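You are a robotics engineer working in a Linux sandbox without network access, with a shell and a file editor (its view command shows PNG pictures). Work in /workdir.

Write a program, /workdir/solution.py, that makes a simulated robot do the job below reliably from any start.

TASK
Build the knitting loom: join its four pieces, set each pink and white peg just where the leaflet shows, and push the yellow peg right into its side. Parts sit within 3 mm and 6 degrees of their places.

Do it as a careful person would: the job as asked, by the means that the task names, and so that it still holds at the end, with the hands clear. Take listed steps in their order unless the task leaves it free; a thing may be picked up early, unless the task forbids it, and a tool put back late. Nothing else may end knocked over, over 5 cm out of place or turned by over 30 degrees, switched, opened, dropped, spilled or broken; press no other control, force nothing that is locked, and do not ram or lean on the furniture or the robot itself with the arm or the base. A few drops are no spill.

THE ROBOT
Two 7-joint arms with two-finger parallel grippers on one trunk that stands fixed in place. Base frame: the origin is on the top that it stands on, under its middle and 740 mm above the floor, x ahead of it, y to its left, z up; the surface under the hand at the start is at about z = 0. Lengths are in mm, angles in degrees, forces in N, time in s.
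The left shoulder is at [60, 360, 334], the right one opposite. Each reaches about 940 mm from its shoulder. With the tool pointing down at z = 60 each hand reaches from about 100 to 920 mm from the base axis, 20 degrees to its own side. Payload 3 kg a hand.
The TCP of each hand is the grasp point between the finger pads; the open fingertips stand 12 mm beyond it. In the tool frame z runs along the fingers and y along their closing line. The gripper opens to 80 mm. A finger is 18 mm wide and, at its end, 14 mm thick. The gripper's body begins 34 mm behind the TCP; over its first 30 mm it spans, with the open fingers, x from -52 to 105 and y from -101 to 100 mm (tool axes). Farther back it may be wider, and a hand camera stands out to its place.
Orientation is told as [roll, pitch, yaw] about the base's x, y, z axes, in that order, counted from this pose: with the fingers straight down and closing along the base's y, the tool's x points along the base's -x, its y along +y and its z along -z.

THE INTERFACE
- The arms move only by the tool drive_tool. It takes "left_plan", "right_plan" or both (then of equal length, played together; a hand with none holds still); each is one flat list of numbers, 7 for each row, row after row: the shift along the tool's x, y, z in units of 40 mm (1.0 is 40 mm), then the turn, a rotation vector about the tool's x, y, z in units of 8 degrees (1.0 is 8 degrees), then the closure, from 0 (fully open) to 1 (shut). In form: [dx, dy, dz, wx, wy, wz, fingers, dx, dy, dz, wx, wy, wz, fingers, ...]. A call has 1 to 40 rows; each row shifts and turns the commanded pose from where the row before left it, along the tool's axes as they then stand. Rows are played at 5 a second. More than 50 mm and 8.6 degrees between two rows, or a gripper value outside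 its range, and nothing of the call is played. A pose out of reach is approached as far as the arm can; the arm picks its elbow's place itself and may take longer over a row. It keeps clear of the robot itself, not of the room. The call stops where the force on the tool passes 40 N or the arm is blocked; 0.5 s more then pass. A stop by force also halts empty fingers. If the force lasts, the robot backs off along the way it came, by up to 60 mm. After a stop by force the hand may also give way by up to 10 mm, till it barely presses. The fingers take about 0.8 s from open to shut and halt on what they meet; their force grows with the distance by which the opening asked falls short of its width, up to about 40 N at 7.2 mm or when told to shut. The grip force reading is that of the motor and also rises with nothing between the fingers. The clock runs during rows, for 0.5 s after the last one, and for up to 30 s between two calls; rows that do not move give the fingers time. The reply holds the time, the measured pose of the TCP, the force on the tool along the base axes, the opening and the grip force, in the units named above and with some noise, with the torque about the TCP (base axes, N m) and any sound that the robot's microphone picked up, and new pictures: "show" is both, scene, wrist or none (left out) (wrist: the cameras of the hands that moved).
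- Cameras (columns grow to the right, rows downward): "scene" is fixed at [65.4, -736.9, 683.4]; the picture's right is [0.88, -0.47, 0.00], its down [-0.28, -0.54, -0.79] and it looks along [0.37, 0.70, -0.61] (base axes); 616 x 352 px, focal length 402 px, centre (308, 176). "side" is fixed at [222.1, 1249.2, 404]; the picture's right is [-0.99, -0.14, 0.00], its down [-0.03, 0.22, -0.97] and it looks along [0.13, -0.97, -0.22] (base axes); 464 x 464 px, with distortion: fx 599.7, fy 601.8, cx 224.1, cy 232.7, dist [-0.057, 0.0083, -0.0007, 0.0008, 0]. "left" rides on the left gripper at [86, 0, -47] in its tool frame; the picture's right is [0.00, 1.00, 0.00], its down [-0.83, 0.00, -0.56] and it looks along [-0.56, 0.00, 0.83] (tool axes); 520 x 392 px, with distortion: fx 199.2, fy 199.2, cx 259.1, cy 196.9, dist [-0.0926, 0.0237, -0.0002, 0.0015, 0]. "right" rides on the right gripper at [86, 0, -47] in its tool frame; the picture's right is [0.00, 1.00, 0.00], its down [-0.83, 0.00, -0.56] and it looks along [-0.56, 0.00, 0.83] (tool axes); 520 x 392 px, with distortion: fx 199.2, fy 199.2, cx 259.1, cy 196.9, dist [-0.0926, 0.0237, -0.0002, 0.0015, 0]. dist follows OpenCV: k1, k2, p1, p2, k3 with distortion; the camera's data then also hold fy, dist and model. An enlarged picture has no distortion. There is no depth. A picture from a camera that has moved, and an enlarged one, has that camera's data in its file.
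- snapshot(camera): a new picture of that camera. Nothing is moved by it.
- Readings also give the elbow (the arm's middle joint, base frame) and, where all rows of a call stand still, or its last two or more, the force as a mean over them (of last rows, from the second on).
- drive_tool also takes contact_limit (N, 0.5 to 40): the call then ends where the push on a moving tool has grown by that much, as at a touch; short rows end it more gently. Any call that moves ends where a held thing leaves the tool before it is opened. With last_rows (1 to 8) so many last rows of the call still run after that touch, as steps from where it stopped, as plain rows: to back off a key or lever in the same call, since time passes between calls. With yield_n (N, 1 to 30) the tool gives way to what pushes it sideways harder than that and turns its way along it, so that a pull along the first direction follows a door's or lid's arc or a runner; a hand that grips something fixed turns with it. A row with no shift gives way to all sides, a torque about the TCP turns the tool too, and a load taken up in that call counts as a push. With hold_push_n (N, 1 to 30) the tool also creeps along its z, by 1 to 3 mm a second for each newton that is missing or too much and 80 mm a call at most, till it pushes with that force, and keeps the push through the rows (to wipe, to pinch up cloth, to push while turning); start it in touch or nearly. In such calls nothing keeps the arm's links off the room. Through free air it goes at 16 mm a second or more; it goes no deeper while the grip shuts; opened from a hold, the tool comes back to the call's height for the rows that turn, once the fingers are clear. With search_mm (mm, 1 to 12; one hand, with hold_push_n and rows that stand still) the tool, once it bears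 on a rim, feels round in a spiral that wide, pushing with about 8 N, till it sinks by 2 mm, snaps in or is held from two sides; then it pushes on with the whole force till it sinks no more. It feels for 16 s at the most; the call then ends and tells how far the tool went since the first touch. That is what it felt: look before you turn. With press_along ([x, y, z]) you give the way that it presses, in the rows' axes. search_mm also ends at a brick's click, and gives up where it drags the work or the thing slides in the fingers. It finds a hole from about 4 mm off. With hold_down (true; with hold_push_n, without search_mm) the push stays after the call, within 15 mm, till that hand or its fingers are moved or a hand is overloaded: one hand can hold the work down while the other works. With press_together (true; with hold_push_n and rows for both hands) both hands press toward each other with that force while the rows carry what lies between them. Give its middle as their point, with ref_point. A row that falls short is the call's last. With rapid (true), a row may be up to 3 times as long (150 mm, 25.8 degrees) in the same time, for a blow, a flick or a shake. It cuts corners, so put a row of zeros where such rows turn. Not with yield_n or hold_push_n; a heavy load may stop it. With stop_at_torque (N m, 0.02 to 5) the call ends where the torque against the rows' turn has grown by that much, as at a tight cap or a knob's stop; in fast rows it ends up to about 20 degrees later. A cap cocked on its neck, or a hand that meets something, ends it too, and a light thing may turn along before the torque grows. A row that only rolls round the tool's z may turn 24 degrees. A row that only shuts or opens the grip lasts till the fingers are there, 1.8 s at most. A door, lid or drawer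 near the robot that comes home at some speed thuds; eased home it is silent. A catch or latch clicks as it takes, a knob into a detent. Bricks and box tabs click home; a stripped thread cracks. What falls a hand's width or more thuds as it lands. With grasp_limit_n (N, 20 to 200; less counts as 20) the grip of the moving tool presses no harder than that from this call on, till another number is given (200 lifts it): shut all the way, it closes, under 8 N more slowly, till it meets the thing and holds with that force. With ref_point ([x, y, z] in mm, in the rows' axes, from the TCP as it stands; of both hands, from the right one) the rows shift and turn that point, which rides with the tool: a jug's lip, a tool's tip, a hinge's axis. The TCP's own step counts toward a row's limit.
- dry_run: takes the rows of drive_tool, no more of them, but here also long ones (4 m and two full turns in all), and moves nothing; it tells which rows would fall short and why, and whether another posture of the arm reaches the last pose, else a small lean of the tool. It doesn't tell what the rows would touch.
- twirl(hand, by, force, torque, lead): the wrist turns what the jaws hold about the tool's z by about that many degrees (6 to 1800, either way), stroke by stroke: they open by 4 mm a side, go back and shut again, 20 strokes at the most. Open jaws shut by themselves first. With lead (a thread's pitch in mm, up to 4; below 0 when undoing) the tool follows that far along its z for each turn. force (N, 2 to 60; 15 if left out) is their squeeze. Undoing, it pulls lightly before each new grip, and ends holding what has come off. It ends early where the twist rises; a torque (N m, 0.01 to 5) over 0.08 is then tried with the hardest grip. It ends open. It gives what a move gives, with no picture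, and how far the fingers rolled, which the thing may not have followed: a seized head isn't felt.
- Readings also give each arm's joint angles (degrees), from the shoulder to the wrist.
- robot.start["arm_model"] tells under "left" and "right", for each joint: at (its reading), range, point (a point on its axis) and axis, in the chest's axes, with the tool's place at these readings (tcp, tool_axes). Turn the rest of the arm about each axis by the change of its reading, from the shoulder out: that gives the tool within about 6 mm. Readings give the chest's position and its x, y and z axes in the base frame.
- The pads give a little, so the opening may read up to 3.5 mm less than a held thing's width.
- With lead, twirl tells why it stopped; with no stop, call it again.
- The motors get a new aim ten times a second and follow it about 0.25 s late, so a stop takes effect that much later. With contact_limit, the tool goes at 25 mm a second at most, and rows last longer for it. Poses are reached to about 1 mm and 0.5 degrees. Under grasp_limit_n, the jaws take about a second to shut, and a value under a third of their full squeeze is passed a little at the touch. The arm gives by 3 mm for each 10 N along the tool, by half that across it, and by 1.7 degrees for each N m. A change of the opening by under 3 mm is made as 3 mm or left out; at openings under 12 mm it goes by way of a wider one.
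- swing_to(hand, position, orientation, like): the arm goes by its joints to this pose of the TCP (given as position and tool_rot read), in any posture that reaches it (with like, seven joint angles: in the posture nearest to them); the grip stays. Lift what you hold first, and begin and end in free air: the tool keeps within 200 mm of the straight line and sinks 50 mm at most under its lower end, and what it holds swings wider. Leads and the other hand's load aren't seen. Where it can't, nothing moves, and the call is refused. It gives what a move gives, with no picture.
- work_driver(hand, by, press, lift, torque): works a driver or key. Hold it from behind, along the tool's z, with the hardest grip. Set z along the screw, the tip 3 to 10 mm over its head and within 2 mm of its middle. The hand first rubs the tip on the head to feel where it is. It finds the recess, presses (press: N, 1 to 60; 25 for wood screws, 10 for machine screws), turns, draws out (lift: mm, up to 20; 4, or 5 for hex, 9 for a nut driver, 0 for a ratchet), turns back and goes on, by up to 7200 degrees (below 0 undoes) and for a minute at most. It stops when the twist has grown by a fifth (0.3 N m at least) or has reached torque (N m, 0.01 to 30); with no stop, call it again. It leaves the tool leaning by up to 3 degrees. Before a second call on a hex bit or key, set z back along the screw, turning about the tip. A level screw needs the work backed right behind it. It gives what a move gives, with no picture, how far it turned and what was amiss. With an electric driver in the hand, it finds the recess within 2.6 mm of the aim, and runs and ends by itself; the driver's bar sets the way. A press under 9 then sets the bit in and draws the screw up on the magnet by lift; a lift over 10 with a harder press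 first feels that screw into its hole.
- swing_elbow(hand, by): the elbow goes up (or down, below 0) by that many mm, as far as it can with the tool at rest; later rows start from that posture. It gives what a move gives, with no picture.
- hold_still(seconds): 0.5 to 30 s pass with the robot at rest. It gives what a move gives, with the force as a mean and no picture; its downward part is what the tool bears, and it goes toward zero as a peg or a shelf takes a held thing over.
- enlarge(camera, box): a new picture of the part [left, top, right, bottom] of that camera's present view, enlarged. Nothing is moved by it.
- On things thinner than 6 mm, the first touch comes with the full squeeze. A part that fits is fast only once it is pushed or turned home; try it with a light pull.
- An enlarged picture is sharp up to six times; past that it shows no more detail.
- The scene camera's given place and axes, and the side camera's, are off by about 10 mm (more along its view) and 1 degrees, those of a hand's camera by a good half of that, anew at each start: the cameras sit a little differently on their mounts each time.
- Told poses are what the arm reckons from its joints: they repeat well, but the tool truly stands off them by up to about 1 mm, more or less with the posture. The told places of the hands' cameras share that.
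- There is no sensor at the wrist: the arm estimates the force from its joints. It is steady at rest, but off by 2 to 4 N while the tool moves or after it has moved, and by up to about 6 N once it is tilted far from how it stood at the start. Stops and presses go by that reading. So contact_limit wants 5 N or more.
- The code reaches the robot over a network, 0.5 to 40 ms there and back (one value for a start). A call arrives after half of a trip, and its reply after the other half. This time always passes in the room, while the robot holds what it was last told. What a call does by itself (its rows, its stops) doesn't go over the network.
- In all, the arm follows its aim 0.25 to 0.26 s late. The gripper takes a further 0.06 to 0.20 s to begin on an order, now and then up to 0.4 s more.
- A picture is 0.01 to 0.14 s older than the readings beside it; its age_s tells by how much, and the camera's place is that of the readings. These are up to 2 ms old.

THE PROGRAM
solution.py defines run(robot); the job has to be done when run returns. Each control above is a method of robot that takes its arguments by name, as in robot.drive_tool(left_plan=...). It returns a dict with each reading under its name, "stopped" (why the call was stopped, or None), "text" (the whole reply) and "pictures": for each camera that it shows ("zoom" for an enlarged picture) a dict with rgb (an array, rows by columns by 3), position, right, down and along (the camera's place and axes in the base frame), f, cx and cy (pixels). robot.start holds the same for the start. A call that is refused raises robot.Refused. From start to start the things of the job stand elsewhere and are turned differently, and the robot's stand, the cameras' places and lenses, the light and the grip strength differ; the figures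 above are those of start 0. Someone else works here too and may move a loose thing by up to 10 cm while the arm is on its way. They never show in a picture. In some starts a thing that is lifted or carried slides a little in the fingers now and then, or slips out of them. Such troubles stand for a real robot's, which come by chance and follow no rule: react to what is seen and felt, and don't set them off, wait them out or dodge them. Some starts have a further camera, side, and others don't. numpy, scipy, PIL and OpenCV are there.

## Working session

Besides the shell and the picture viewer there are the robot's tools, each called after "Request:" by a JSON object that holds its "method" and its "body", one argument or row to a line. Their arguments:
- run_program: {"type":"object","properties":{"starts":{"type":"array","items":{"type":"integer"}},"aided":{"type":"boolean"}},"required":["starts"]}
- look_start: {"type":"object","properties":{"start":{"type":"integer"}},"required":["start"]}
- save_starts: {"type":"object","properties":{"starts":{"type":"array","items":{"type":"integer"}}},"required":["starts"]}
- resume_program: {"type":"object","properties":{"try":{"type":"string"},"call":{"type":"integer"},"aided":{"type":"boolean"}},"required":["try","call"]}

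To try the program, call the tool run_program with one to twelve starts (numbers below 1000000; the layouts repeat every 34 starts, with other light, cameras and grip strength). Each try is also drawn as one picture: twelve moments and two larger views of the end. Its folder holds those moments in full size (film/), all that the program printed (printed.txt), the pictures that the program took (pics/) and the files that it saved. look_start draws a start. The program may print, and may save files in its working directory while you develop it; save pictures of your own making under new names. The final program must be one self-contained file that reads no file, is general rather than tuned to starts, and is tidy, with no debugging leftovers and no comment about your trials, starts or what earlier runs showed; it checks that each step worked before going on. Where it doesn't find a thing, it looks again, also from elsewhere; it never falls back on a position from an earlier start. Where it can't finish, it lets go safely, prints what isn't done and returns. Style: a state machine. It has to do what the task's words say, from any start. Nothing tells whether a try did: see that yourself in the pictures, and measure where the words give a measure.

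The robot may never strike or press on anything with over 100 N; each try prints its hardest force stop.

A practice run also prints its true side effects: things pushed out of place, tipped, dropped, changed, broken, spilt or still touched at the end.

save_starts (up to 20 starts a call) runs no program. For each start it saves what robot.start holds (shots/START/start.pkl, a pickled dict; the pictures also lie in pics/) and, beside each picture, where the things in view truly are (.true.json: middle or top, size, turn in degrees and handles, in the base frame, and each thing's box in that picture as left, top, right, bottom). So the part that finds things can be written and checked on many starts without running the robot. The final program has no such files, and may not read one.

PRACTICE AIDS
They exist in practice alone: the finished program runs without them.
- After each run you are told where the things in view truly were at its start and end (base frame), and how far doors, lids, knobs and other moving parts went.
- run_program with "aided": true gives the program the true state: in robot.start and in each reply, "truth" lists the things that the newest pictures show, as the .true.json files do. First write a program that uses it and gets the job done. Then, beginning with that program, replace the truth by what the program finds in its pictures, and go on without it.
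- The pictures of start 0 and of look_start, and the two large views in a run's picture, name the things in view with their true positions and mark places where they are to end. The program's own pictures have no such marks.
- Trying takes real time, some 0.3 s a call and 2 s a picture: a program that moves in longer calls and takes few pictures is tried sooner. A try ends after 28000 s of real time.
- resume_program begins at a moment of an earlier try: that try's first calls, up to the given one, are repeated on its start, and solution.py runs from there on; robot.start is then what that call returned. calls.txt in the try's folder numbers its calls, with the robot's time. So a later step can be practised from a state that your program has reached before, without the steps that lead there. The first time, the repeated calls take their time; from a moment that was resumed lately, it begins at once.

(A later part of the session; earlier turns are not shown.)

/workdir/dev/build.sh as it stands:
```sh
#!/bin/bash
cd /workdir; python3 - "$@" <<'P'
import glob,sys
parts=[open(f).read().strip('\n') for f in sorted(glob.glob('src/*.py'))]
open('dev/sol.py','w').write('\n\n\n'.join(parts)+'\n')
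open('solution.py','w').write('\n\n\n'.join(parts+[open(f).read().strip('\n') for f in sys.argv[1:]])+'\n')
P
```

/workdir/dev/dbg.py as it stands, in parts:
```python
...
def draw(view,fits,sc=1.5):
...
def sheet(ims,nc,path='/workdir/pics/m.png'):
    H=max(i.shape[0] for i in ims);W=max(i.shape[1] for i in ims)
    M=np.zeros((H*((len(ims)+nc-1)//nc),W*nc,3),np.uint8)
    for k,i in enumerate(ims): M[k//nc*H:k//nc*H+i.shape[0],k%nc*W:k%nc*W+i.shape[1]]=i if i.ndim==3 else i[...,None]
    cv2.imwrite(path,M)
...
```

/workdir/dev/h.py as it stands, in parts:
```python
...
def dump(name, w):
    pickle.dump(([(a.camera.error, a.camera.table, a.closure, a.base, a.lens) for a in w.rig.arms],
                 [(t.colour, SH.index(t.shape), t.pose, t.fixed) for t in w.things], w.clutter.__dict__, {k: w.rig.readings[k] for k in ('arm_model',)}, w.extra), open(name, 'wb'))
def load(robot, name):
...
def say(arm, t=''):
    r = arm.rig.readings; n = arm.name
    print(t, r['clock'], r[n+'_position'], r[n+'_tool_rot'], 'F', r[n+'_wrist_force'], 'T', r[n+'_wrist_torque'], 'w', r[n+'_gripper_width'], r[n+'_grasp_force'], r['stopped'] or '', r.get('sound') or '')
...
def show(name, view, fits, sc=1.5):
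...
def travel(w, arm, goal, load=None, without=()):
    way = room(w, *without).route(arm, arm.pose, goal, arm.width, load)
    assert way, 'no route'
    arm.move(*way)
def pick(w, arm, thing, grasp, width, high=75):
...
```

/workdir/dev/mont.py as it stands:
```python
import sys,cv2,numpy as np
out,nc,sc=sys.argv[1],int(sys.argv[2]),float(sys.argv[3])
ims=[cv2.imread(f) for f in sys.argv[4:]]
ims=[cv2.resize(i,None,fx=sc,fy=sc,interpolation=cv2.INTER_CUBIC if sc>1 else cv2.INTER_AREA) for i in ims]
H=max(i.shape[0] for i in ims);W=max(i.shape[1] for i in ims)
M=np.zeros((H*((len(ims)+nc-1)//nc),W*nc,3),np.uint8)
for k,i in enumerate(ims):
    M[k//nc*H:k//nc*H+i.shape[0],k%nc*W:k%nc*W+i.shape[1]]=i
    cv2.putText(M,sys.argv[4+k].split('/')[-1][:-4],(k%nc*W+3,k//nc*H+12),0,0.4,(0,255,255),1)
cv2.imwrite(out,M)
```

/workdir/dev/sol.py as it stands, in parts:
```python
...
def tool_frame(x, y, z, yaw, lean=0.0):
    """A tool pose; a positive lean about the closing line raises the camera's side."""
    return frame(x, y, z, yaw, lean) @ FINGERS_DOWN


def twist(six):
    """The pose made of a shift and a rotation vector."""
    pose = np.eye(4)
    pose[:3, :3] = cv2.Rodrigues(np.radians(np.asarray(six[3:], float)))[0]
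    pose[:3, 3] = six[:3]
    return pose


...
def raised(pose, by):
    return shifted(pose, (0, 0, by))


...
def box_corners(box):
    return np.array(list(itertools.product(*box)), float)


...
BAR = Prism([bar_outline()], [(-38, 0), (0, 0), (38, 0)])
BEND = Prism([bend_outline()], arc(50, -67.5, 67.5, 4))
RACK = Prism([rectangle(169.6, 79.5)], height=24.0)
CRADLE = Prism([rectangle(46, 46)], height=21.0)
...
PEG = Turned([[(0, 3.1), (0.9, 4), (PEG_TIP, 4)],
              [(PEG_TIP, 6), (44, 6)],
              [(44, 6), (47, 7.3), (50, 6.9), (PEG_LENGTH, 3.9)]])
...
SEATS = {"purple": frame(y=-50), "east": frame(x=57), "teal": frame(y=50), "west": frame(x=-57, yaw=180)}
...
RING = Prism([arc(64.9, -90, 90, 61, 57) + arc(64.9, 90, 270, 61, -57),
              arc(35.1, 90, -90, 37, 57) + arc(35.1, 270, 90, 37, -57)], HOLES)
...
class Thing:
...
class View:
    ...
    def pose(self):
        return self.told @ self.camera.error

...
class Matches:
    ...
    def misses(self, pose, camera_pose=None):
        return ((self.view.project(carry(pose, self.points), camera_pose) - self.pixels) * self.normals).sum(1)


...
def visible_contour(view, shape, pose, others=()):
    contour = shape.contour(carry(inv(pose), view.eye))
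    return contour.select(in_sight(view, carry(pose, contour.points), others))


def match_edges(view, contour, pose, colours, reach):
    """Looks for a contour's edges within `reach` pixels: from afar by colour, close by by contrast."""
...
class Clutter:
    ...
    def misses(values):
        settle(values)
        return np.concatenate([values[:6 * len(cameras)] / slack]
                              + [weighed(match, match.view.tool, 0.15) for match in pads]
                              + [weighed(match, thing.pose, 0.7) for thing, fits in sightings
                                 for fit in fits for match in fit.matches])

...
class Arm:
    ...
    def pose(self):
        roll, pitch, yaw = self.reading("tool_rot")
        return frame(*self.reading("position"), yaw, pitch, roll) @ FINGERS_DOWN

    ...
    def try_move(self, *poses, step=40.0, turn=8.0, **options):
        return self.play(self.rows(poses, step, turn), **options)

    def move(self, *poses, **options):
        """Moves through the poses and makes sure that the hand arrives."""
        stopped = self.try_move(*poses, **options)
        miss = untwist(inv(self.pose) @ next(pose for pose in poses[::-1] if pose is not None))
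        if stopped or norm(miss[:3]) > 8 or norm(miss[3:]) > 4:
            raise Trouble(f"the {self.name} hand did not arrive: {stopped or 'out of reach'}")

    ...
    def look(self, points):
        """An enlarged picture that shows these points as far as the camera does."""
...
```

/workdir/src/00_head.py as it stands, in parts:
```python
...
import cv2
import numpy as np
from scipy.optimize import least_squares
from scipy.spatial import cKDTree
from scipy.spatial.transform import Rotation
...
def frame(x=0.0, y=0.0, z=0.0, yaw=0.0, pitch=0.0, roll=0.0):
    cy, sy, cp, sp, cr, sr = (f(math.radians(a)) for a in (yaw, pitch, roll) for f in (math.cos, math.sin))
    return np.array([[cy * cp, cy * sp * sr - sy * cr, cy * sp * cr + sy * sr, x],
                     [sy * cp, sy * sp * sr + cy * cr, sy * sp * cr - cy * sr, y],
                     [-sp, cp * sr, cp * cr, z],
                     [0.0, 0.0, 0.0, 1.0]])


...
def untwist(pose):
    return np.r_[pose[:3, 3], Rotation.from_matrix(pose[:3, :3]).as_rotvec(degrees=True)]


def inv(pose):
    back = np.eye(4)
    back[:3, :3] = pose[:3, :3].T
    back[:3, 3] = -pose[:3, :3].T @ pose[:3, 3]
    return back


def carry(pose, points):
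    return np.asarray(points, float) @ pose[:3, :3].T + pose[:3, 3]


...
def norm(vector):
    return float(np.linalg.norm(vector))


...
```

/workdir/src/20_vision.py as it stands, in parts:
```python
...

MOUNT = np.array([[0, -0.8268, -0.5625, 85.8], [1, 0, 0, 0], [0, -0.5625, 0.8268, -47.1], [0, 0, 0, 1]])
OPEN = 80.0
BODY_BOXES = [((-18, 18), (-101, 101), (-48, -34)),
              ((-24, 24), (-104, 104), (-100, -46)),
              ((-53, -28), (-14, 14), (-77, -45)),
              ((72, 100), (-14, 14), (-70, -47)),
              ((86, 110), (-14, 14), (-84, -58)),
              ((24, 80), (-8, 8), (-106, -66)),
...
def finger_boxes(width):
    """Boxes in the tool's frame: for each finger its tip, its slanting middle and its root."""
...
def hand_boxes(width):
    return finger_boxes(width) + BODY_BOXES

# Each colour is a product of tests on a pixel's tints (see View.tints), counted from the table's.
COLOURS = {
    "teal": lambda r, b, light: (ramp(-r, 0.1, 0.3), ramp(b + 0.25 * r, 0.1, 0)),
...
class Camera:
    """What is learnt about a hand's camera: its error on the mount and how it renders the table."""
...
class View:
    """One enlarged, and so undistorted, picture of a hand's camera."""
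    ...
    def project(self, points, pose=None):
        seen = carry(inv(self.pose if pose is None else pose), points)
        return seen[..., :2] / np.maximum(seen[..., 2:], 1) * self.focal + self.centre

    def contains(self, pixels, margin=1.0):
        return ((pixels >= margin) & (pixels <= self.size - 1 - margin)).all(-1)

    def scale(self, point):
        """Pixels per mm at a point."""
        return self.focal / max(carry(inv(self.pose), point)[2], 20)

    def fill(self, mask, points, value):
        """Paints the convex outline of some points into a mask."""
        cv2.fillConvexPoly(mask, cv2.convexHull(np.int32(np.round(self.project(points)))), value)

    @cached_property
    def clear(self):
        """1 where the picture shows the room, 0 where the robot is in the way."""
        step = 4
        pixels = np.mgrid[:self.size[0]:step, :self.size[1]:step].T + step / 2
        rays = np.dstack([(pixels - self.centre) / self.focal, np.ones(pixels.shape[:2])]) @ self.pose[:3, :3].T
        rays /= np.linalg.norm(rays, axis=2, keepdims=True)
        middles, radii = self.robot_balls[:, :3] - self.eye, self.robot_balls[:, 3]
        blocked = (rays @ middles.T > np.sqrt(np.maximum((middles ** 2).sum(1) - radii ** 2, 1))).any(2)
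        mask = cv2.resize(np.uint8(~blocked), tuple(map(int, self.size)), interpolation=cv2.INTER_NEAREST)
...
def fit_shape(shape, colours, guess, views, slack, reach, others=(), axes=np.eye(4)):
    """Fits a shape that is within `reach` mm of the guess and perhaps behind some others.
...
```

Request:
{"method": "resume_program", "body": {
  "try": "012_start4",
  "call": 62
}}

```text
start 4: the program ran to its end; ended at 91 s after 24 calls; force stops 0; side effects: knit bend is still touched; picture: runs/013_start4/film.png
truly, at the start (base frame, mm): knitting loom bar middle [187.0, -614.0, 11.0], turned 130.0 degrees; knitting loom bar middle [365.0, -541.0, 11.0], turned -15.0 degrees; knitting loom bend middle [345.0, -335.0, 11.0], turned -142.0 degrees; knitting loom bend middle [354.0, -676.0, 11.0], turned 7.0 degrees; loom peg middle [114.0, -220.0, 26.0], turned 128.0 degrees; loom peg middle [288.0, -180.0, 36.0], turned -103.0 degrees; loom peg middle [341.0, -147.0, 36.0], turned -103.0 degrees; loom peg middle [330.0, -190.0, 36.0], turned -103.0 degrees; loom peg middle [383.0, -157.0, 36.0], turned -103.0 degrees; loom peg middle [373.0, -200.0, 36.0], turned -103.0 degrees; loom peg middle [426.0, -168.0, 36.0], turned -103.0 degrees; loom peg middle [283.0, -843.0, 36.0], turned -78.0 degrees; loom peg middle [159.0, -793.0, 26.0], turned -92.0 degrees; loom peg middle [326.0, -834.0, 36.0], turned -78.0 degrees; loom peg middle [336.0, -877.0, 36.0], turned -78.0 degrees; loom peg middle [369.0, -825.0, 36.0], turned -78.0 degrees
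truly, at the end (base frame, mm): knitting loom bar middle [187.0, -614.0, 11.0], turned 130.0 degrees; knitting loom bar middle [379.0, -21.0, 11.0], turned 90.0 degrees; knitting loom bend middle [345.0, -335.0, 11.0], turned -142.0 degrees; knitting loom bend middle [429.0, 70.0, 29.0], turned 91.0 degrees; loom peg middle [114.0, -220.0, 26.0], turned 128.0 degrees; loom peg middle [288.0, -180.0, 36.0], turned -103.0 degrees; loom peg middle [341.0, -147.0, 36.0], turned -103.0 degrees; loom peg middle [330.0, -190.0, 36.0], turned -103.0 degrees; loom peg middle [383.0, -157.0, 36.0], turned -103.0 degrees; loom peg middle [373.0, -200.0, 36.0], turned -103.0 degrees; loom peg middle [426.0, -168.0, 36.0], turned -103.0 degrees; loom peg middle [283.0, -843.0, 36.0], turned -78.0 degrees; loom peg middle [159.0, -793.0, 26.0], turned -92.0 degrees; loom peg middle [326.0, -834.0, 36.0], turned -78.0 degrees; loom peg middle [336.0, -877.0, 36.0], turned -78.0 degrees; loom peg middle [369.0, -825.0, 36.0], turned -78.0 degrees
.5 [397.1, 74.4, 44.5] [-0.2, -0.2, 40.0] F [-0.5, -1.2, 0.2] T [0.05, -0.04, -0.02] w 31.3 22.9  
wide err [-1.07 -0.07 29.36 -0.29  0.14 -1.06] q 0.75 0.97 inhand [ 0.01  0.81 -0.41 -0.43  0.05 -0.9 ] bar [ 0.08 -0.32 -0.76  0.94  0.01  0.13]
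zoom err [-0.85 -0.61 29.88 -0.04  0.35 -1.23] q 0.94 0.99 inhand [-0.22  0.35  0.48 -0.25 -0.22 -0.18] bar [ 0.03  0.16 -0.13  0.    0.02 -0.  ]
corr 84.7 [397.3, 73.2, 40.0] [-0.7, 0.0, 41.0] F [0.1, -1.7, 1.0] T [0.15, -0.18, 0.25] w 31.3 22.9  
wide err [ 0.21  0.8  25.37 -0.25 -0.34 -0.14] q 0.75 0.94 inhand [ 0.12 -0.08 -0.07 -0.07  0.12 -0.16] bar [-0.41  0.19 -0.15  0.21 -0.07 -0.05]
zoom err [ 1.83 -1.22 26.77 -0.16 -0.56 -0.31] q 0.58 0.97 inhand [-0.92  0.87  0.44  0.11  0.24 -0.17] bar [-0.01 -0.06 -0.01 -0.2  -0.02 -0.01]
corr 85.6 [396.7, 74.0, 40.0] [-0.3, -0.6, 41.0] F [0.4, -2.3, 0.2] T [0.19, -0.06, 0.05] w 31.3 22.8  
wide err [ 0.59 -1.11 25.75 -0.67 -0.39 -0.28] q 0.57 0.96 inhand [-0.56  0.52 -0.35  0.57  0.7  -0.09] bar [ 0.23  0.32 -0.15  0.05  0.05  0.02]
zoom err [ 60.71 -73.11  41.2   -0.3   -0.51  -0.57] q 0.0 0.93 inhand [-23.68  27.88 -19.79  -0.11   0.13  -0.26] bar [-0.09 -0.19  0.08 -0.26 -0.02  0.02]
corr 86.7 [396.5, 73.1, 39.3] [-0.4, -1.5, 41.5] F [-0.2, -3.3, -0.9] T [0.38, -0.06, 0.1] w 31.3 23.3  
wide err [ 62.51 -72.62  40.     0.16  -0.11  -0.09] q 0.0 0.87 inhand [-23.8   27.96 -19.3   -0.13   0.14  -0.28] bar [-0.05 -0.11 -0.19  0.05  0.03  0.01]
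step 87.9 [396.5, 73.1, 37.5] [-0.4, -1.5, 41.5] F [0.1, -2.3, -1.1] T [0.17, -0.15, 0.19] w 31.3 23.1  
step err [ 63.17 -73.75  39.22   0.21  -0.08  -0.05] q 0.0 0.89 inhand [-24.46  28.8  -18.17  -0.1    0.09  -0.2 ] bar [-0.29 -0.07 -0.13 -0.01  0.07  0.08]
step 89.1 [396.9, 73.3, 35.6] [-0.4, -1.5, 41.5] F [0.1, -2.0, -0.7] T [0.19, -0.05, 0.14] w 31.3 22.9  
step err [ 62.05 -72.41  36.34   0.22  -0.07  -0.08] q 0.0 0.91 inhand [-24.36  28.03 -19.07  -0.08   0.07  -0.12] bar [ 0.76 -0.05 -0.11 -0.01  0.1   0.16]
step 90.1 [397.0, 73.2, 33.1] [-0.4, -1.5, 41.5] F [0.5, -1.6, -1.8] T [0.02, 0.1, 0.11] w 31.3 23.4  
step err [ 61.73 -72.9   33.92   0.27  -0.02  -0.08] q 0.0 0.94 inhand [-24.14  28.31 -18.99  -0.11   0.11  -0.22] bar [ 0.8   0.17 -0.13 -0.04  0.    0.07]
step 91.1 [397.2, 73.3, 31.4] [-0.4, -1.5, 41.5] F [0.0, -3.3, -1.6] T [0.28, -0.01, 0.15] w 31.3 23.1  
step err [ 61.65 -73.23  32.27   0.26  -0.12  -0.09] q 0.0 0.9 inhand [-24.3   28.58 -18.59  -0.11   0.11  -0.24] bar [ 0.79 -0.06  0.02 -0.03  0.11  0.06]
```

```bash
cd /workdir; python3 dev/mont.py pics/m.png 3 0.8 runs/013_start4/d00[2-7]*.png runs/013_start4/d012*.png
```

```text
(no output)
```

View /workdir/pics/m.png

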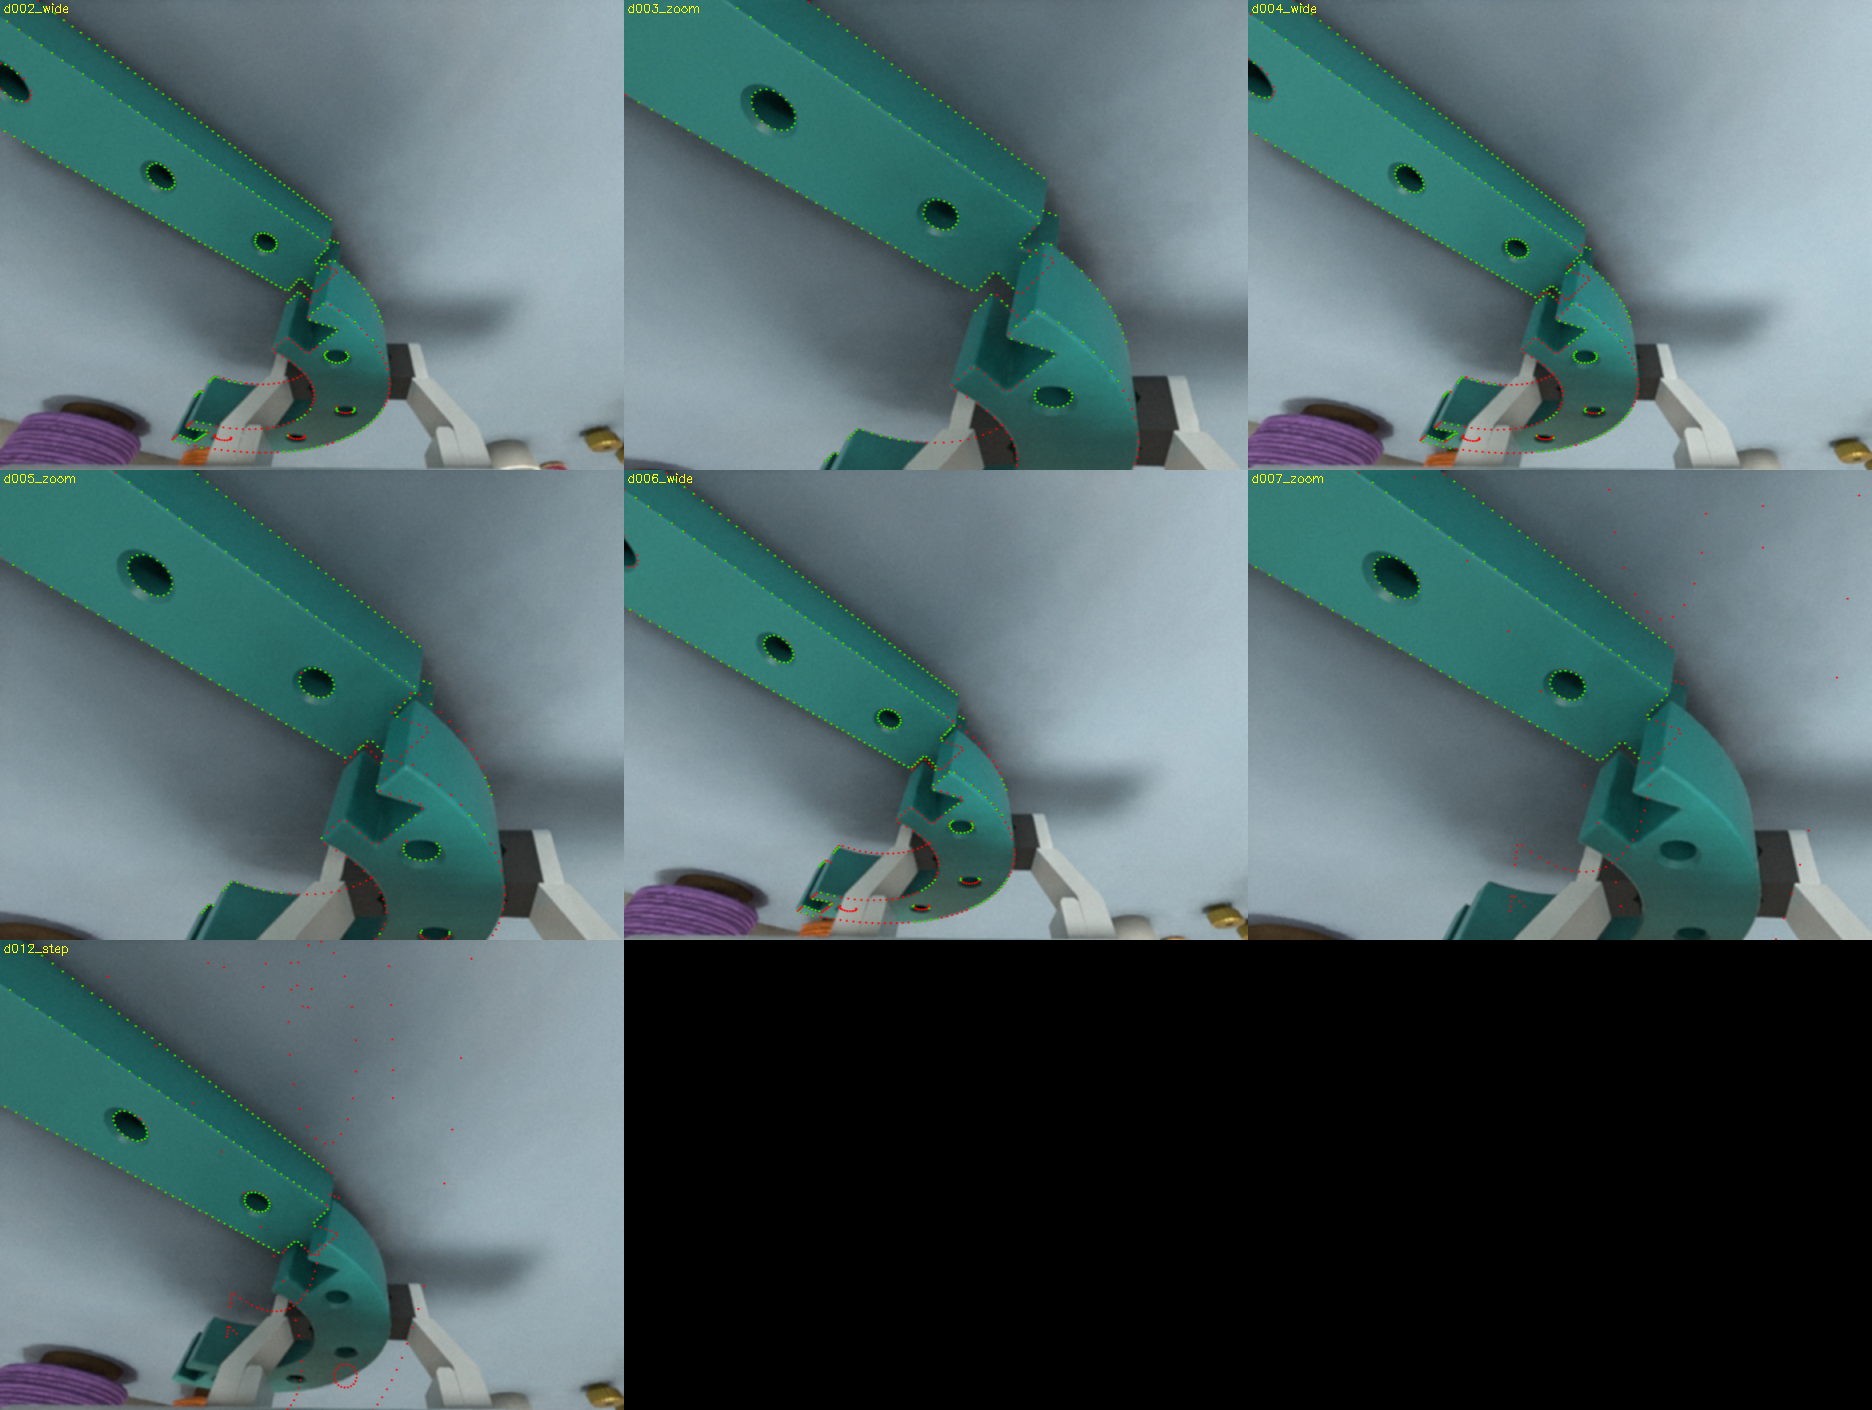

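```bash
cd /workdir; python3 - <<'P'
import re
s=open('src/00_head.py').read()
a=s.index('def inv(pose):'); b=s.index('def carry(')
s=s[:a]+s[b:]
s=s.replace("import numpy as np\n","import numpy as np\nfrom numpy.linalg import inv\n")
open('src/00_head.py','w').write(s)
s=open('src/20_vision.py').read()
s=s.replace("MOUNT = np.array([[0, -0.8268, -0.5625, 85.8], [1, 0, 0, 0], [0, -0.5625, 0.8268, -47.1], [0, 0, 0, 1]])","MOUNT = frame(85.8, 0, -47.1, yaw=90, roll=-34.23)")
a=s.index('    @cached_property\n    def clear'); b=s.index('    @cached_property\n    def smooth')
s=s[:a]+'''    def behind_robot(self, points):
        """Which points have an arm or this camera's own hand in front of them."""
        middles, radii = self.robot_balls[:, :3] - self.eye, self.robot_balls[:, 3]
        rays = points - self.eye
        grazing = np.sqrt(np.maximum((middles ** 2).sum(1) - radii ** 2, 1))
        arms = rays @ middles.T > np.outer(np.linalg.norm(rays, axis=1), grazing)
        boxes = np.array(finger_boxes(self.width) + BODY_BOXES[:2], float) + [-1.2, 1.2]
        eye = carry(inv(self.tool), self.eye)
        low, high = ((boxes[..., k] - eye) / (rays @ self.tool[:3, :3] + 1e-9)[:, None] for k in (0, 1))
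        enter, leave = np.minimum(low, high).max(2), np.maximum(low, high).min(2)
        return arms.any(1) | ((enter < leave) & (enter > 0) & (enter < 1)).any(1)

    @cached_property
    def clear(self):
        """1 where the picture shows the room, 0 where the robot is in the way."""
        pixels = np.mgrid[:self.size[0]:4, :self.size[1]:4].T + 1.5
        rays = np.dstack([(pixels - self.centre) / self.focal, np.ones(pixels.shape[:2])])
        blocked = self.behind_robot(carry(self.pose, 1000 * rays.reshape(-1, 3))).reshape(pixels.shape[:2])
        return cv2.resize(np.float32(~blocked), tuple(map(int, self.size)), interpolation=cv2.INTER_NEAREST)

    def shows(self, points):
        seen = self.contains(self.project(points), 3)
        if seen.any():
            seen[seen] = ~self.behind_robot(points[seen])
        return seen

'''+s[b:]
s=s.replace("    return finger_boxes(width) + BODY_BOXES\n\n# Each","    return finger_boxes(width) + BODY_BOXES\n\n\n# Each")
open('src/20_vision.py','w').write(s)
P
cat >> dev/dbg.py <<'E'
SH = [BAR,BEND,RACK,PEG,CRADLE]
def loadview(f):
    p,e,t,w,fits=pickle.load(open(f,'rb')); c=Camera(); c.error=e; c.table=t
    return View(p,c,w),[(SH[k] if k>=0 else RING,q) for k,q in fits]
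def ortho(p):
    u,_,v=np.linalg.svd(p[:3,:3]); q=p.copy(); q[:3,:3]=u@v; return q
E
bash dev/build.sh; cd dev; cat > t_join.py <<'E'
from dbg import *
print(MOUNT)
fs=sorted(glob.glob('../runs/013_start4/d0*.pkl'))[1:]
v,f=loadview(fs[0]); held=ortho(inv(v.tool)@f[0][1]); bar=ortho(f[1][1])
rel = inv(SEATS['purple']) @ SEATS['west']; jf = frame(-57, 0, 22); ims=[]
for n in fs:
    v,f=loadview(n)
    fb = fit_shape(BEND, ['teal'], v.tool @ held, [v], (1.5,1.5,1,1,1,1.5), .5)
    ft = fit_shape(BAR, ['teal'], bar, [v], (3,3,.7,.4,.4,2), 1, [Thing(BEND,'teal',fb.pose)])
    e = untwist(inv(ft.pose @ jf) @ fb.pose @ inv(rel) @ jf)
    print(n[-13:-4], 'err', e, 'q', round(fb.quality,2), round(ft.quality,2), 'inhand', untwist(inv(v.tool@held)@fb.pose), 'bar', untwist(inv(bar)@ft.pose))
    ims.append(draw(v,[(BEND,fb),(BAR,ft)],1.8))
sheet([ims[k] for k in (0,5,6,10)],2)
E
python3 t_join.py
```

```text
[[  0.    -0.83  -0.56  85.8 ]
 [  1.     0.     0.     0.  ]
 [ -0.    -0.56   0.83 -47.1 ]
 [  0.     0.     0.     1.  ]]
d002_wide err [-1.15  0.02 29.42 -0.51  0.18 -1.14] q 0.73 0.97 inhand [-0.   -0.05 -0.08 -0.03 -0.03 -0.09] bar [ 0.02  0.15 -0.15  0.24 -0.01 -0.01]
d003_zoom err [-0.74 -0.73 29.91 -0.03  0.63 -1.19] q 0.87 0.99 inhand [-0.22  0.5   0.54 -0.25 -0.5  -0.13] bar [ 0.03  0.17 -0.14  0.    0.02  0.01]
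d004_wide err [ 0.25  0.81 25.37 -0.25 -0.28 -0.12] q 0.76 0.94 inhand [ 0.07 -0.05 -0.04 -0.07  0.08 -0.14] bar [-0.39  0.19 -0.14  0.21 -0.08 -0.06]
d005_zoom err [ 0.62  0.32 25.63  0.15  0.2  -0.17] q 0.81 0.97 inhand [-0.12  0.23  0.36 -0.27 -0.4  -0.18] bar [-0.43  0.15 -0.17 -0.   -0.08 -0.06]
d006_wide err [-0.5   0.21 24.8  -0.03  0.25 -0.21] q 0.77 0.97 inhand [ 0.03  0.    0.04 -0.08  0.14 -0.15] bar [-0.19  0.49 -0.29  0.19  0.01 -0.02]
d007_zoom err [ 0.07 -0.38 24.93  0.34  0.57 -0.16] q 0.84 0.99 inhand [-0.24  0.42  0.54 -0.22 -0.13 -0.1 ] bar [-0.28  0.3  -0.21 -0.05 -0.04 -0.04]
d008_wide err [ 0.43  0.34 23.61  0.76  0.83  0.15] q 0.74 0.93 inhand [ 0.18 -0.16 -0.11 -0.16 -0.02 -0.25] bar [-0.24  0.38 -0.48  0.23  0.05  0.01]
d009_step err [ 0.37  0.17 21.77  0.8   0.84  0.13] q 0.73 0.95 inhand [ 0.21 -0.16 -0.11 -0.17 -0.01 -0.26] bar [-0.46  0.44 -0.43  0.22  0.06  0.04]
d010_step err [-0.4   0.55 19.97  0.74  0.79  0.24] q 0.77 0.96 inhand [ 0.07  0.02  0.02 -0.06  0.06 -0.07] bar [ 0.59  0.45 -0.4   0.2   0.06  0.1 ]
d011_step err [-0.71  0.51 17.44  0.81  0.96  0.14] q 0.77 0.98 inhand [ 0.2  -0.13 -0.13 -0.12 -0.06 -0.24] bar [ 0.62  0.67 -0.42  0.18 -0.    0.03]
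d012_step err [-0.6   0.37 15.54  0.71  0.71  0.33] q 0.74 0.95 inhand [ 0.05  0.08  0.08 -0.02  0.09 -0.05] bar [ 0.6   0.41 -0.24  0.17  0.11  0.04]
```

View /workdir/pics/m.png

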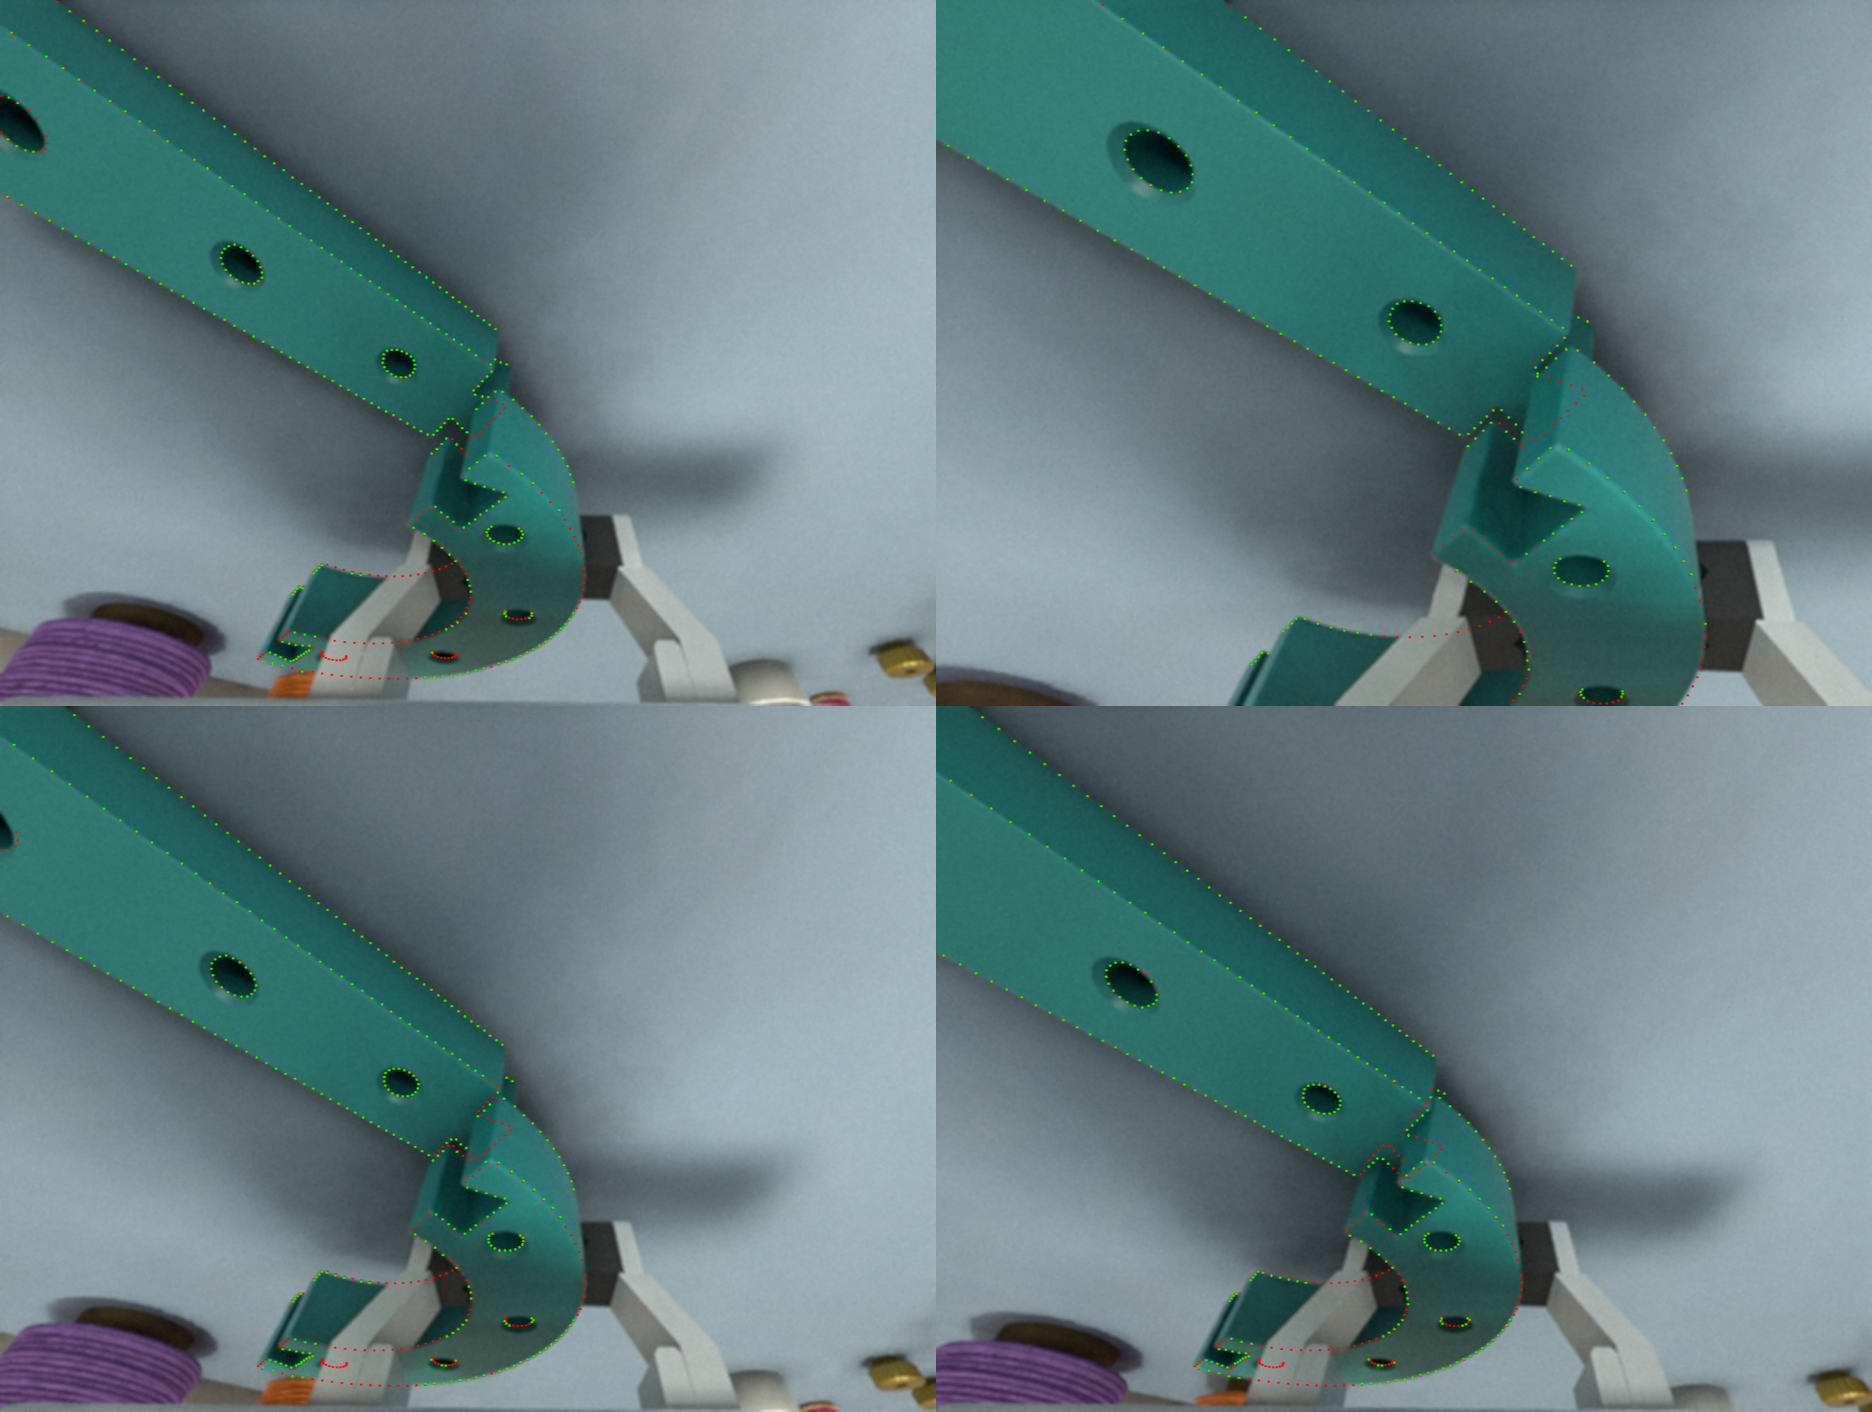

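```bash
cd /workdir/dev; cat > t_lens.py <<'E'
from dbg import *
fs=sorted(glob.glob('../runs/013_start4/d0*.pkl'))
v,f=loadview(fs[1]); held=ortho(inv(v.tool)@f[0][1]); bar=ortho(f[1][1])
held=held@twist([-.2,.45,.5,-.2,-.3,-.1])
items=[]
for n in fs[1:8]:
    v,f=loadview(n)
    fb = fit_shape(BEND, ['teal'], v.tool @ held, [v], (1.5,1.5,1,1,1,1.5), .5)
    ft = fit_shape(BAR, ['teal'], bar, [v], (3,3,.7,.4,.4,2), 1, [Thing(BEND,'teal',fb.pose)])
    print(n[-13:-4],round(v.focal),round(fb.quality,2),untwist(inv(v.tool@held)@fb.pose))
    items+= [[v,BEND,fb.pose,[]],[v,BAR,ft.pose,[Thing(BEND,'teal',fb.pose)]]]
for n in [fs[0]]+sorted(glob.glob('../runs/012_start4/d0*.pkl')):
    v,f=loadview(n); items.append([v,f[0][0],fit_shape(f[0][0],['teal'],ortho(f[0][1]),[v],(1.5,1.5,1,1,1,1.5),.5).pose,[]])
for it in items: it[0].f0=it[0].focal; it[0].c0=it[0].centre.copy()
def setlens(x):
    for it in items: it[0].focal=it[0].f0*(1+x[0]/100); it[0].centre=it[0].c0+x[1:3]*it[0].f0/200
for free in ([0,0,0],[1,0,0],[1,1,1]):
  x=np.zeros(3); poses=[it[2] for it in items]
  for reach in (2.5,2.5,1.8):
    setlens(x); M=[match_edges(v,visible_contour(v,s,p,o),p,['teal'],reach) for (v,s,_,o),p in zip(items,poses)]
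    def res(z):
        setlens(z[:3]*free); return np.concatenate([m.misses(p@twist(z[3+6*k:9+6*k])) for k,(m,p) in enumerate(zip(M,poses))])
    r=least_squares(res,np.r_[x,np.zeros(6*len(items))],loss='soft_l1',f_scale=.4); x=r.x[:3]*free; poses=[p@twist(r.x[3+6*k:9+6*k]) for k,p in enumerate(poses)]
  print(free,x,round(r.cost,1),len(r.fun),np.median(abs(r.fun)))
  for it,p in zip(items,poses):
    if it[1] is BEND and it is not items[14]: print('   ',untwist(inv(it[0].tool@held)@p))
  print('   z',np.array([p[2,3] for it,p in zip(items,poses) if it[1] is BAR]))
E
python3 t_lens.py
```

```text
d002_wide 203 0.7 [ 0.23 -0.18 -0.43  0.2  -0.27  0.07]
d003_zoom 324 0.84 [-0.04  0.14  0.08 -0.04 -0.26 -0.02]
d004_wide 203 0.63 [ 0.43 -0.34 -0.56  0.08 -0.62 -0.01]
d005_zoom 314 0.81 [ 0.06 -0.08 -0.1  -0.06 -0.33 -0.07]
d006_wide 203 0.68 [ 0.27 -0.29 -0.44  0.13 -0.25  0.01]
d007_zoom 313 0.82 [-0.05  0.    0.04 -0.03 -0.03 -0.01]
d008_wide 203 0.64 [ 0.53 -0.42 -0.6   0.03 -0.61 -0.1 ]
[0, 0, 0] [-0. -0. -0.] 202.8 3128 0.22741310491083483
    [ 0.15 -0.39 -0.52  0.07  0.17 -0.1 ]
    [ 0.02 -0.05 -0.04 -0.12 -0.26 -0.07]
    [ 0.31 -0.47 -0.63 -0.05 -0.31 -0.27]
    [ 0.1  -0.19 -0.16 -0.14 -0.27 -0.08]
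    [ 0.19 -0.41 -0.5   0.02  0.21 -0.19]
    [-0.02 -0.13 -0.03 -0.11  0.14 -0.05]
    [ 0.44 -0.39 -0.65 -0.05 -1.05 -0.31]
   z [-0.74 -0.86 -0.82 -0.89 -0.88 -0.91 -1.03 -0.54  4.6  -0.69]
[1, 0, 0] [-2.7  0.   0. ] 192.0 3193 0.19979770852450074
    [-0.85  0.79  1.81 -0.24 -0.06 -0.21]
    [-0.97  0.89  2.28 -0.55 -0.18 -0.19]
    [-0.72  0.68  1.75 -0.35 -0.18 -0.32]
    [-0.97  0.83  2.24 -0.54  0.07 -0.21]
    [-0.76  0.67  1.79 -0.35 -0.15 -0.3 ]
    [-1.06  0.9   2.35 -0.54  0.21 -0.19]
    [-0.45  0.74  1.64 -0.45 -1.57 -0.43]
   z [0.94 0.87 0.81 0.73 0.62 0.71 0.46 2.78 6.62 2.57]
[1, 1, 1] [-0.09  0.46  5.93] 179.5 3149 0.1944331081895932
    [-2.03  1.63 -1.96  0.76  0.79 -0.45]
    [-2.12  1.88 -1.71  0.77  0.63 -0.35]
    [-1.97  1.58 -2.02  0.69  0.71 -0.6 ]
    [-2.07  1.81 -1.8   0.79  0.69 -0.33]
    [-2.04  1.64 -1.91  0.72  0.79 -0.5 ]
    [-2.14  1.84 -1.71  0.8   0.94 -0.31]
    [-1.9   1.51 -2.07  0.67  0.53 -0.63]
   z [-2.3  -2.36 -2.27 -2.33 -2.41 -2.26 -2.52 -3.89  2.8  -4.08]
```

```bash
cd /workdir; cat > dev/x4.py <<'E'
JF = frame(-57, 0, 22)
def measure(w, arm, bend, held, bar, rel, name=None):
    v = arm.look(carry(bar.pose, box_corners(((-85,-15),(-20,20),(5,48)))))
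    fb = fit_shape(BEND, ['teal'], v.tool @ held, [v], (1,1,.5,.7,.7,1), .6); bend.pose = fb.pose
    ft = fit_shape(BAR, ['teal'], bar.pose, [v], (3,3,.7,.4,.4,2), 2, [bend]); bar.pose = ft.pose
    if name: show(name, v, [(BEND, fb), (BAR, ft)])
    return v, fb, ft, untwist(inv(ft.pose @ JF) @ fb.pose @ inv(rel) @ JF)
def run(robot):
    w = load(robot, '012_start4/state.pkl'); arm = w.rig.arms[0]
    for t in w.things:
        u,_,v = np.linalg.svd(t.pose[:3,:3]); t.pose[:3,:3] = u@v
    bar = w.things[1]; bend = max(w.things[2:4], key=lambda t: -t.pose[1,3])
    rel = inv(SEATS['purple']) @ SEATS['west']; sg = 1; phi = 40
    g = frame(yaw=sg*phi) @ tool_frame(50, 0, 14, -sg*90)
    held = pick(w, arm, bend, g, 50)
    travel(w, arm, raised(bar.pose @ rel @ inv(held), 28), (BEND, held), [bar, bend])
    v = arm.look(carry(arm.pose @ held, BEND.bounds)); fb = fit_shape(BEND, ['teal'], v.tool @ held, [v], (1.5,1.5,1,1,1,1.5), 2); print('inhand', untwist(inv(v.tool@held)@fb.pose), fb.quality); held = inv(v.tool) @ fb.pose
    w.extra = dict(held=held); dump('state.pkl', w); say(arm, 'saved')
    for off in ((0,0),(.6,0),(1.2,0),(1.8,0),(-1,0),(-2,0),(-3,0),(0,.6),(0,1.2),(0,-.6),(0,-1.2)):
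        for k in range(4):
            v, fb, ft, e = measure(w, arm, bend, held, bar, rel)
            if norm(e[:2]-off) < .2 and abs(e[2]-24.5) < 1 or k == 3: break
            arm.move(arm.pose @ inv(v.tool) @ bar.pose @ frame(*off, 24.5) @ rel @ inv(fb.pose) @ v.tool, step=3)
        b0 = bar.pose.copy()
        st = arm.try_move(raised(arm.pose, -7), step=1, contact_limit=8); F = arm.force; z = arm.pose[2,3]
        v, fb, ft, e2 = measure(w, arm, bend, held, bar, rel, 'in')
        print(off, k, e, '->', e2, 'F', F, 'bar', untwist(inv(b0)@bar.pose)[[0,1,5]], 'STOP' if st else '')
        held = inv(v.tool) @ fb.pose if norm(untwist(inv(v.tool@held)@fb.pose)) > 1.5 else held
        arm.move(raised(arm.pose, 25 - e2[2]), step=3)
E
bash dev/build.sh dev/h.py dev/x4.py
```

```text
(no output)
```

Request:
{"method": "resume_program", "body": {
  "try": "012_start4",
  "call": 62
}}

```text
start 4: the program ran to its end; ended at 142 s after 105 calls; force stops 0; side effects: knit bend is still touched; picture: runs/014_start4/film.png
truly, at the start (base frame, mm): knitting loom bar middle [187.0, -614.0, 11.0], turned 130.0 degrees; knitting loom bar middle [365.0, -541.0, 11.0], turned -15.0 degrees; knitting loom bend middle [345.0, -335.0, 11.0], turned -142.0 degrees; knitting loom bend middle [354.0, -676.0, 11.0], turned 7.0 degrees; loom peg middle [114.0, -220.0, 26.0], turned 128.0 degrees; loom peg middle [288.0, -180.0, 36.0], turned -103.0 degrees; loom peg middle [341.0, -147.0, 36.0], turned -103.0 degrees; loom peg middle [330.0, -190.0, 36.0], turned -103.0 degrees; loom peg middle [383.0, -157.0, 36.0], turned -103.0 degrees; loom peg middle [373.0, -200.0, 36.0], turned -103.0 degrees; loom peg middle [426.0, -168.0, 36.0], turned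 -103.0 degrees; loom peg middle [283.0, -843.0, 36.0], turned -78.0 degrees; loom peg middle [159.0, -793.0, 26.0], turned -92.0 degrees; loom peg middle [326.0, -834.0, 36.0], turned -78.0 degrees; loom peg middle [336.0, -877.0, 36.0], turned -78.0 degrees; loom peg middle [369.0, -825.0, 36.0], turned -78.0 degrees
truly, at the end (base frame, mm): knitting loom bar middle [187.0, -614.0, 11.0], turned 130.0 degrees; knitting loom bar middle [378.0, -23.0, 11.0], turned 91.0 degrees; knitting loom bend middle [345.0, -335.0, 11.0], turned -142.0 degrees; knitting loom bend middle [427.0, 67.0, 36.0], turned 90.0 degrees; loom peg middle [114.0, -220.0, 26.0], turned 128.0 degrees; loom peg middle [288.0, -180.0, 36.0], turned -103.0 degrees; loom peg middle [341.0, -147.0, 36.0], turned -103.0 degrees; loom peg middle [330.0, -190.0, 36.0], turned -103.0 degrees; loom peg middle [383.0, -157.0, 36.0], turned -103.0 degrees; loom peg middle [373.0, -200.0, 36.0], turned -103.0 degrees; loom peg middle [426.0, -168.0, 36.0], turned -103.0 degrees; loom peg middle [283.0, -843.0, 36.0], turned -78.0 degrees; loom peg middle [159.0, -793.0, 26.0], turned -92.0 degrees; loom peg middle [326.0, -834.0, 36.0], turned -78.0 degrees; loom peg middle [336.0, -877.0, 36.0], turned -78.0 degrees; loom peg middle [369.0, -825.0, 36.0], turned -78.0 degrees
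refit [-0.65  0.15 -0.85 -0.05  0.07  0.05] 0.8228782287822878
down 74.8 [355.2, -643.9, 14.6] [0.0, 0.0, -42.9] F [0.8, -0.8, 2.1] T [0.04, 0.17, 0.11] w 49.9 0.1  
shut 76.0 [355.1, -643.9, 14.6] [0.0, 0.0, -42.9] F [1.2, -0.8, 2.1] T [0.07, 0.16, 0.12] w 31.3 22.3  
inhand [ 0.92  1.26 -0.21 -0.35  0.48 -0.94] 0.6613756613756614
saved 83.5 [396.6, 74.7, 43.5] [0.1, -0.1, 40.1] F [-0.4, -1.0, 0.5] T [0.02, -0.07, -0.01] w 31.3 23.3  
(0, 0) 3 [-0.67  0.14 24.47  0.13 -0.34  0.21] -> [-0.58  0.01 17.63  0.06 -0.53  0.33] F [-2.1 -1.1 -0.3] bar [ 0.27 -0.23 -0.02] 
(0.6, 0) 3 [ 0.52  0.16 23.87 -0.14  0.38  0.01] -> [-0.49  0.1  16.69 -0.22 -0.11  0.18] F [ 0.2 -1.7  1.3] bar [ 0.95 -0.29 -0.04] 
(1.2, 0) 3 [ 1.54 -0.36 24.33  0.42  0.02 -0.13] -> [ 0.43  0.34 22.06 -1.15 -1.75 -0.29] F [-0.1 -1.5  1.1] bar [ 0.12 -0.17 -0.07] STOP
(1.8, 0) 3 [ 1.68 -0.67 24.46  0.48 -0.12 -0.27] -> [ 0.49  0.52 21.94 -0.22 -1.61 -0.27] F [ 1.1 -1.9  1.3] bar [ 0.02 -0.23  0.02] STOP
(-1, 0) 3 [-1.67 -0.29 24.8  -0.05 -0.04 -0.2 ] -> [-1.95  0.6  17.11  0.05 -0.75 -0.55] F [ 0.1 -1.9 -1. ] bar [-0.46 -0.03  0.1 ] 
(-2, 0) 1 [-1.99 -0.01 24.33 -0.11 -0.05  0.09] -> [-2.43  0.58 19.92 -0.13 -0.59  0.29] F [ 1.1 -0.9  3.1] bar [-0.12 -0.03 -0.23] 
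(-3, 0) 3 [-2.3   0.06 24.93 -0.2   0.31 -0.2 ] -> [-2.76  0.57 20.   -0.04 -0.53 -0.3 ] F [-1.3 -3.3  6.1] bar [-0.33 -0.28  0.16] 
(0, 0.6) 3 [ 0.11  0.58 24.1  -0.03  0.19  0.29] -> [-1.19  0.5  16.98  0.03 -0.46  0.42] F [ 0.2 -0.9  0.1] bar [ 1.13  0.19 -0.17] 
(0, 1.2) 1 [ 0.02  1.17 25.15 -0.01  0.18  0.22] -> [-1.38  0.48 17.33  0.07 -0.67  0.81] F [ 0.4 -0.7 -0.9] bar [ 0.92  0.48 -0.67] 
(0, -0.6) 3 [-0.07 -0.52 24.82  0.   -0.21 -0.2 ] -> [-1.84  0.42 17.57  0.12 -1.14 -0.74] F [ 1.7 -2.2  1. ] bar [ 1.14 -0.72  0.28] 
(0, -1.2) 1 [ 0.03 -1.07 25.12  0.08  0.25  0.13] -> [-1.18  0.34 17.44  0.21 -0.56 -0.54] F [ 0.4 -0.4  0.5] bar [ 1.29 -0.67  0.59]
```

```bash
cd /workdir; python3 dev/mont.py pics/m.png 2 1.2 runs/014_start4/d002*.png runs/014_start4/d004*.png runs/014_start4/d007*.png runs/014_start4/d011*.png
```

```text
(no output)
```

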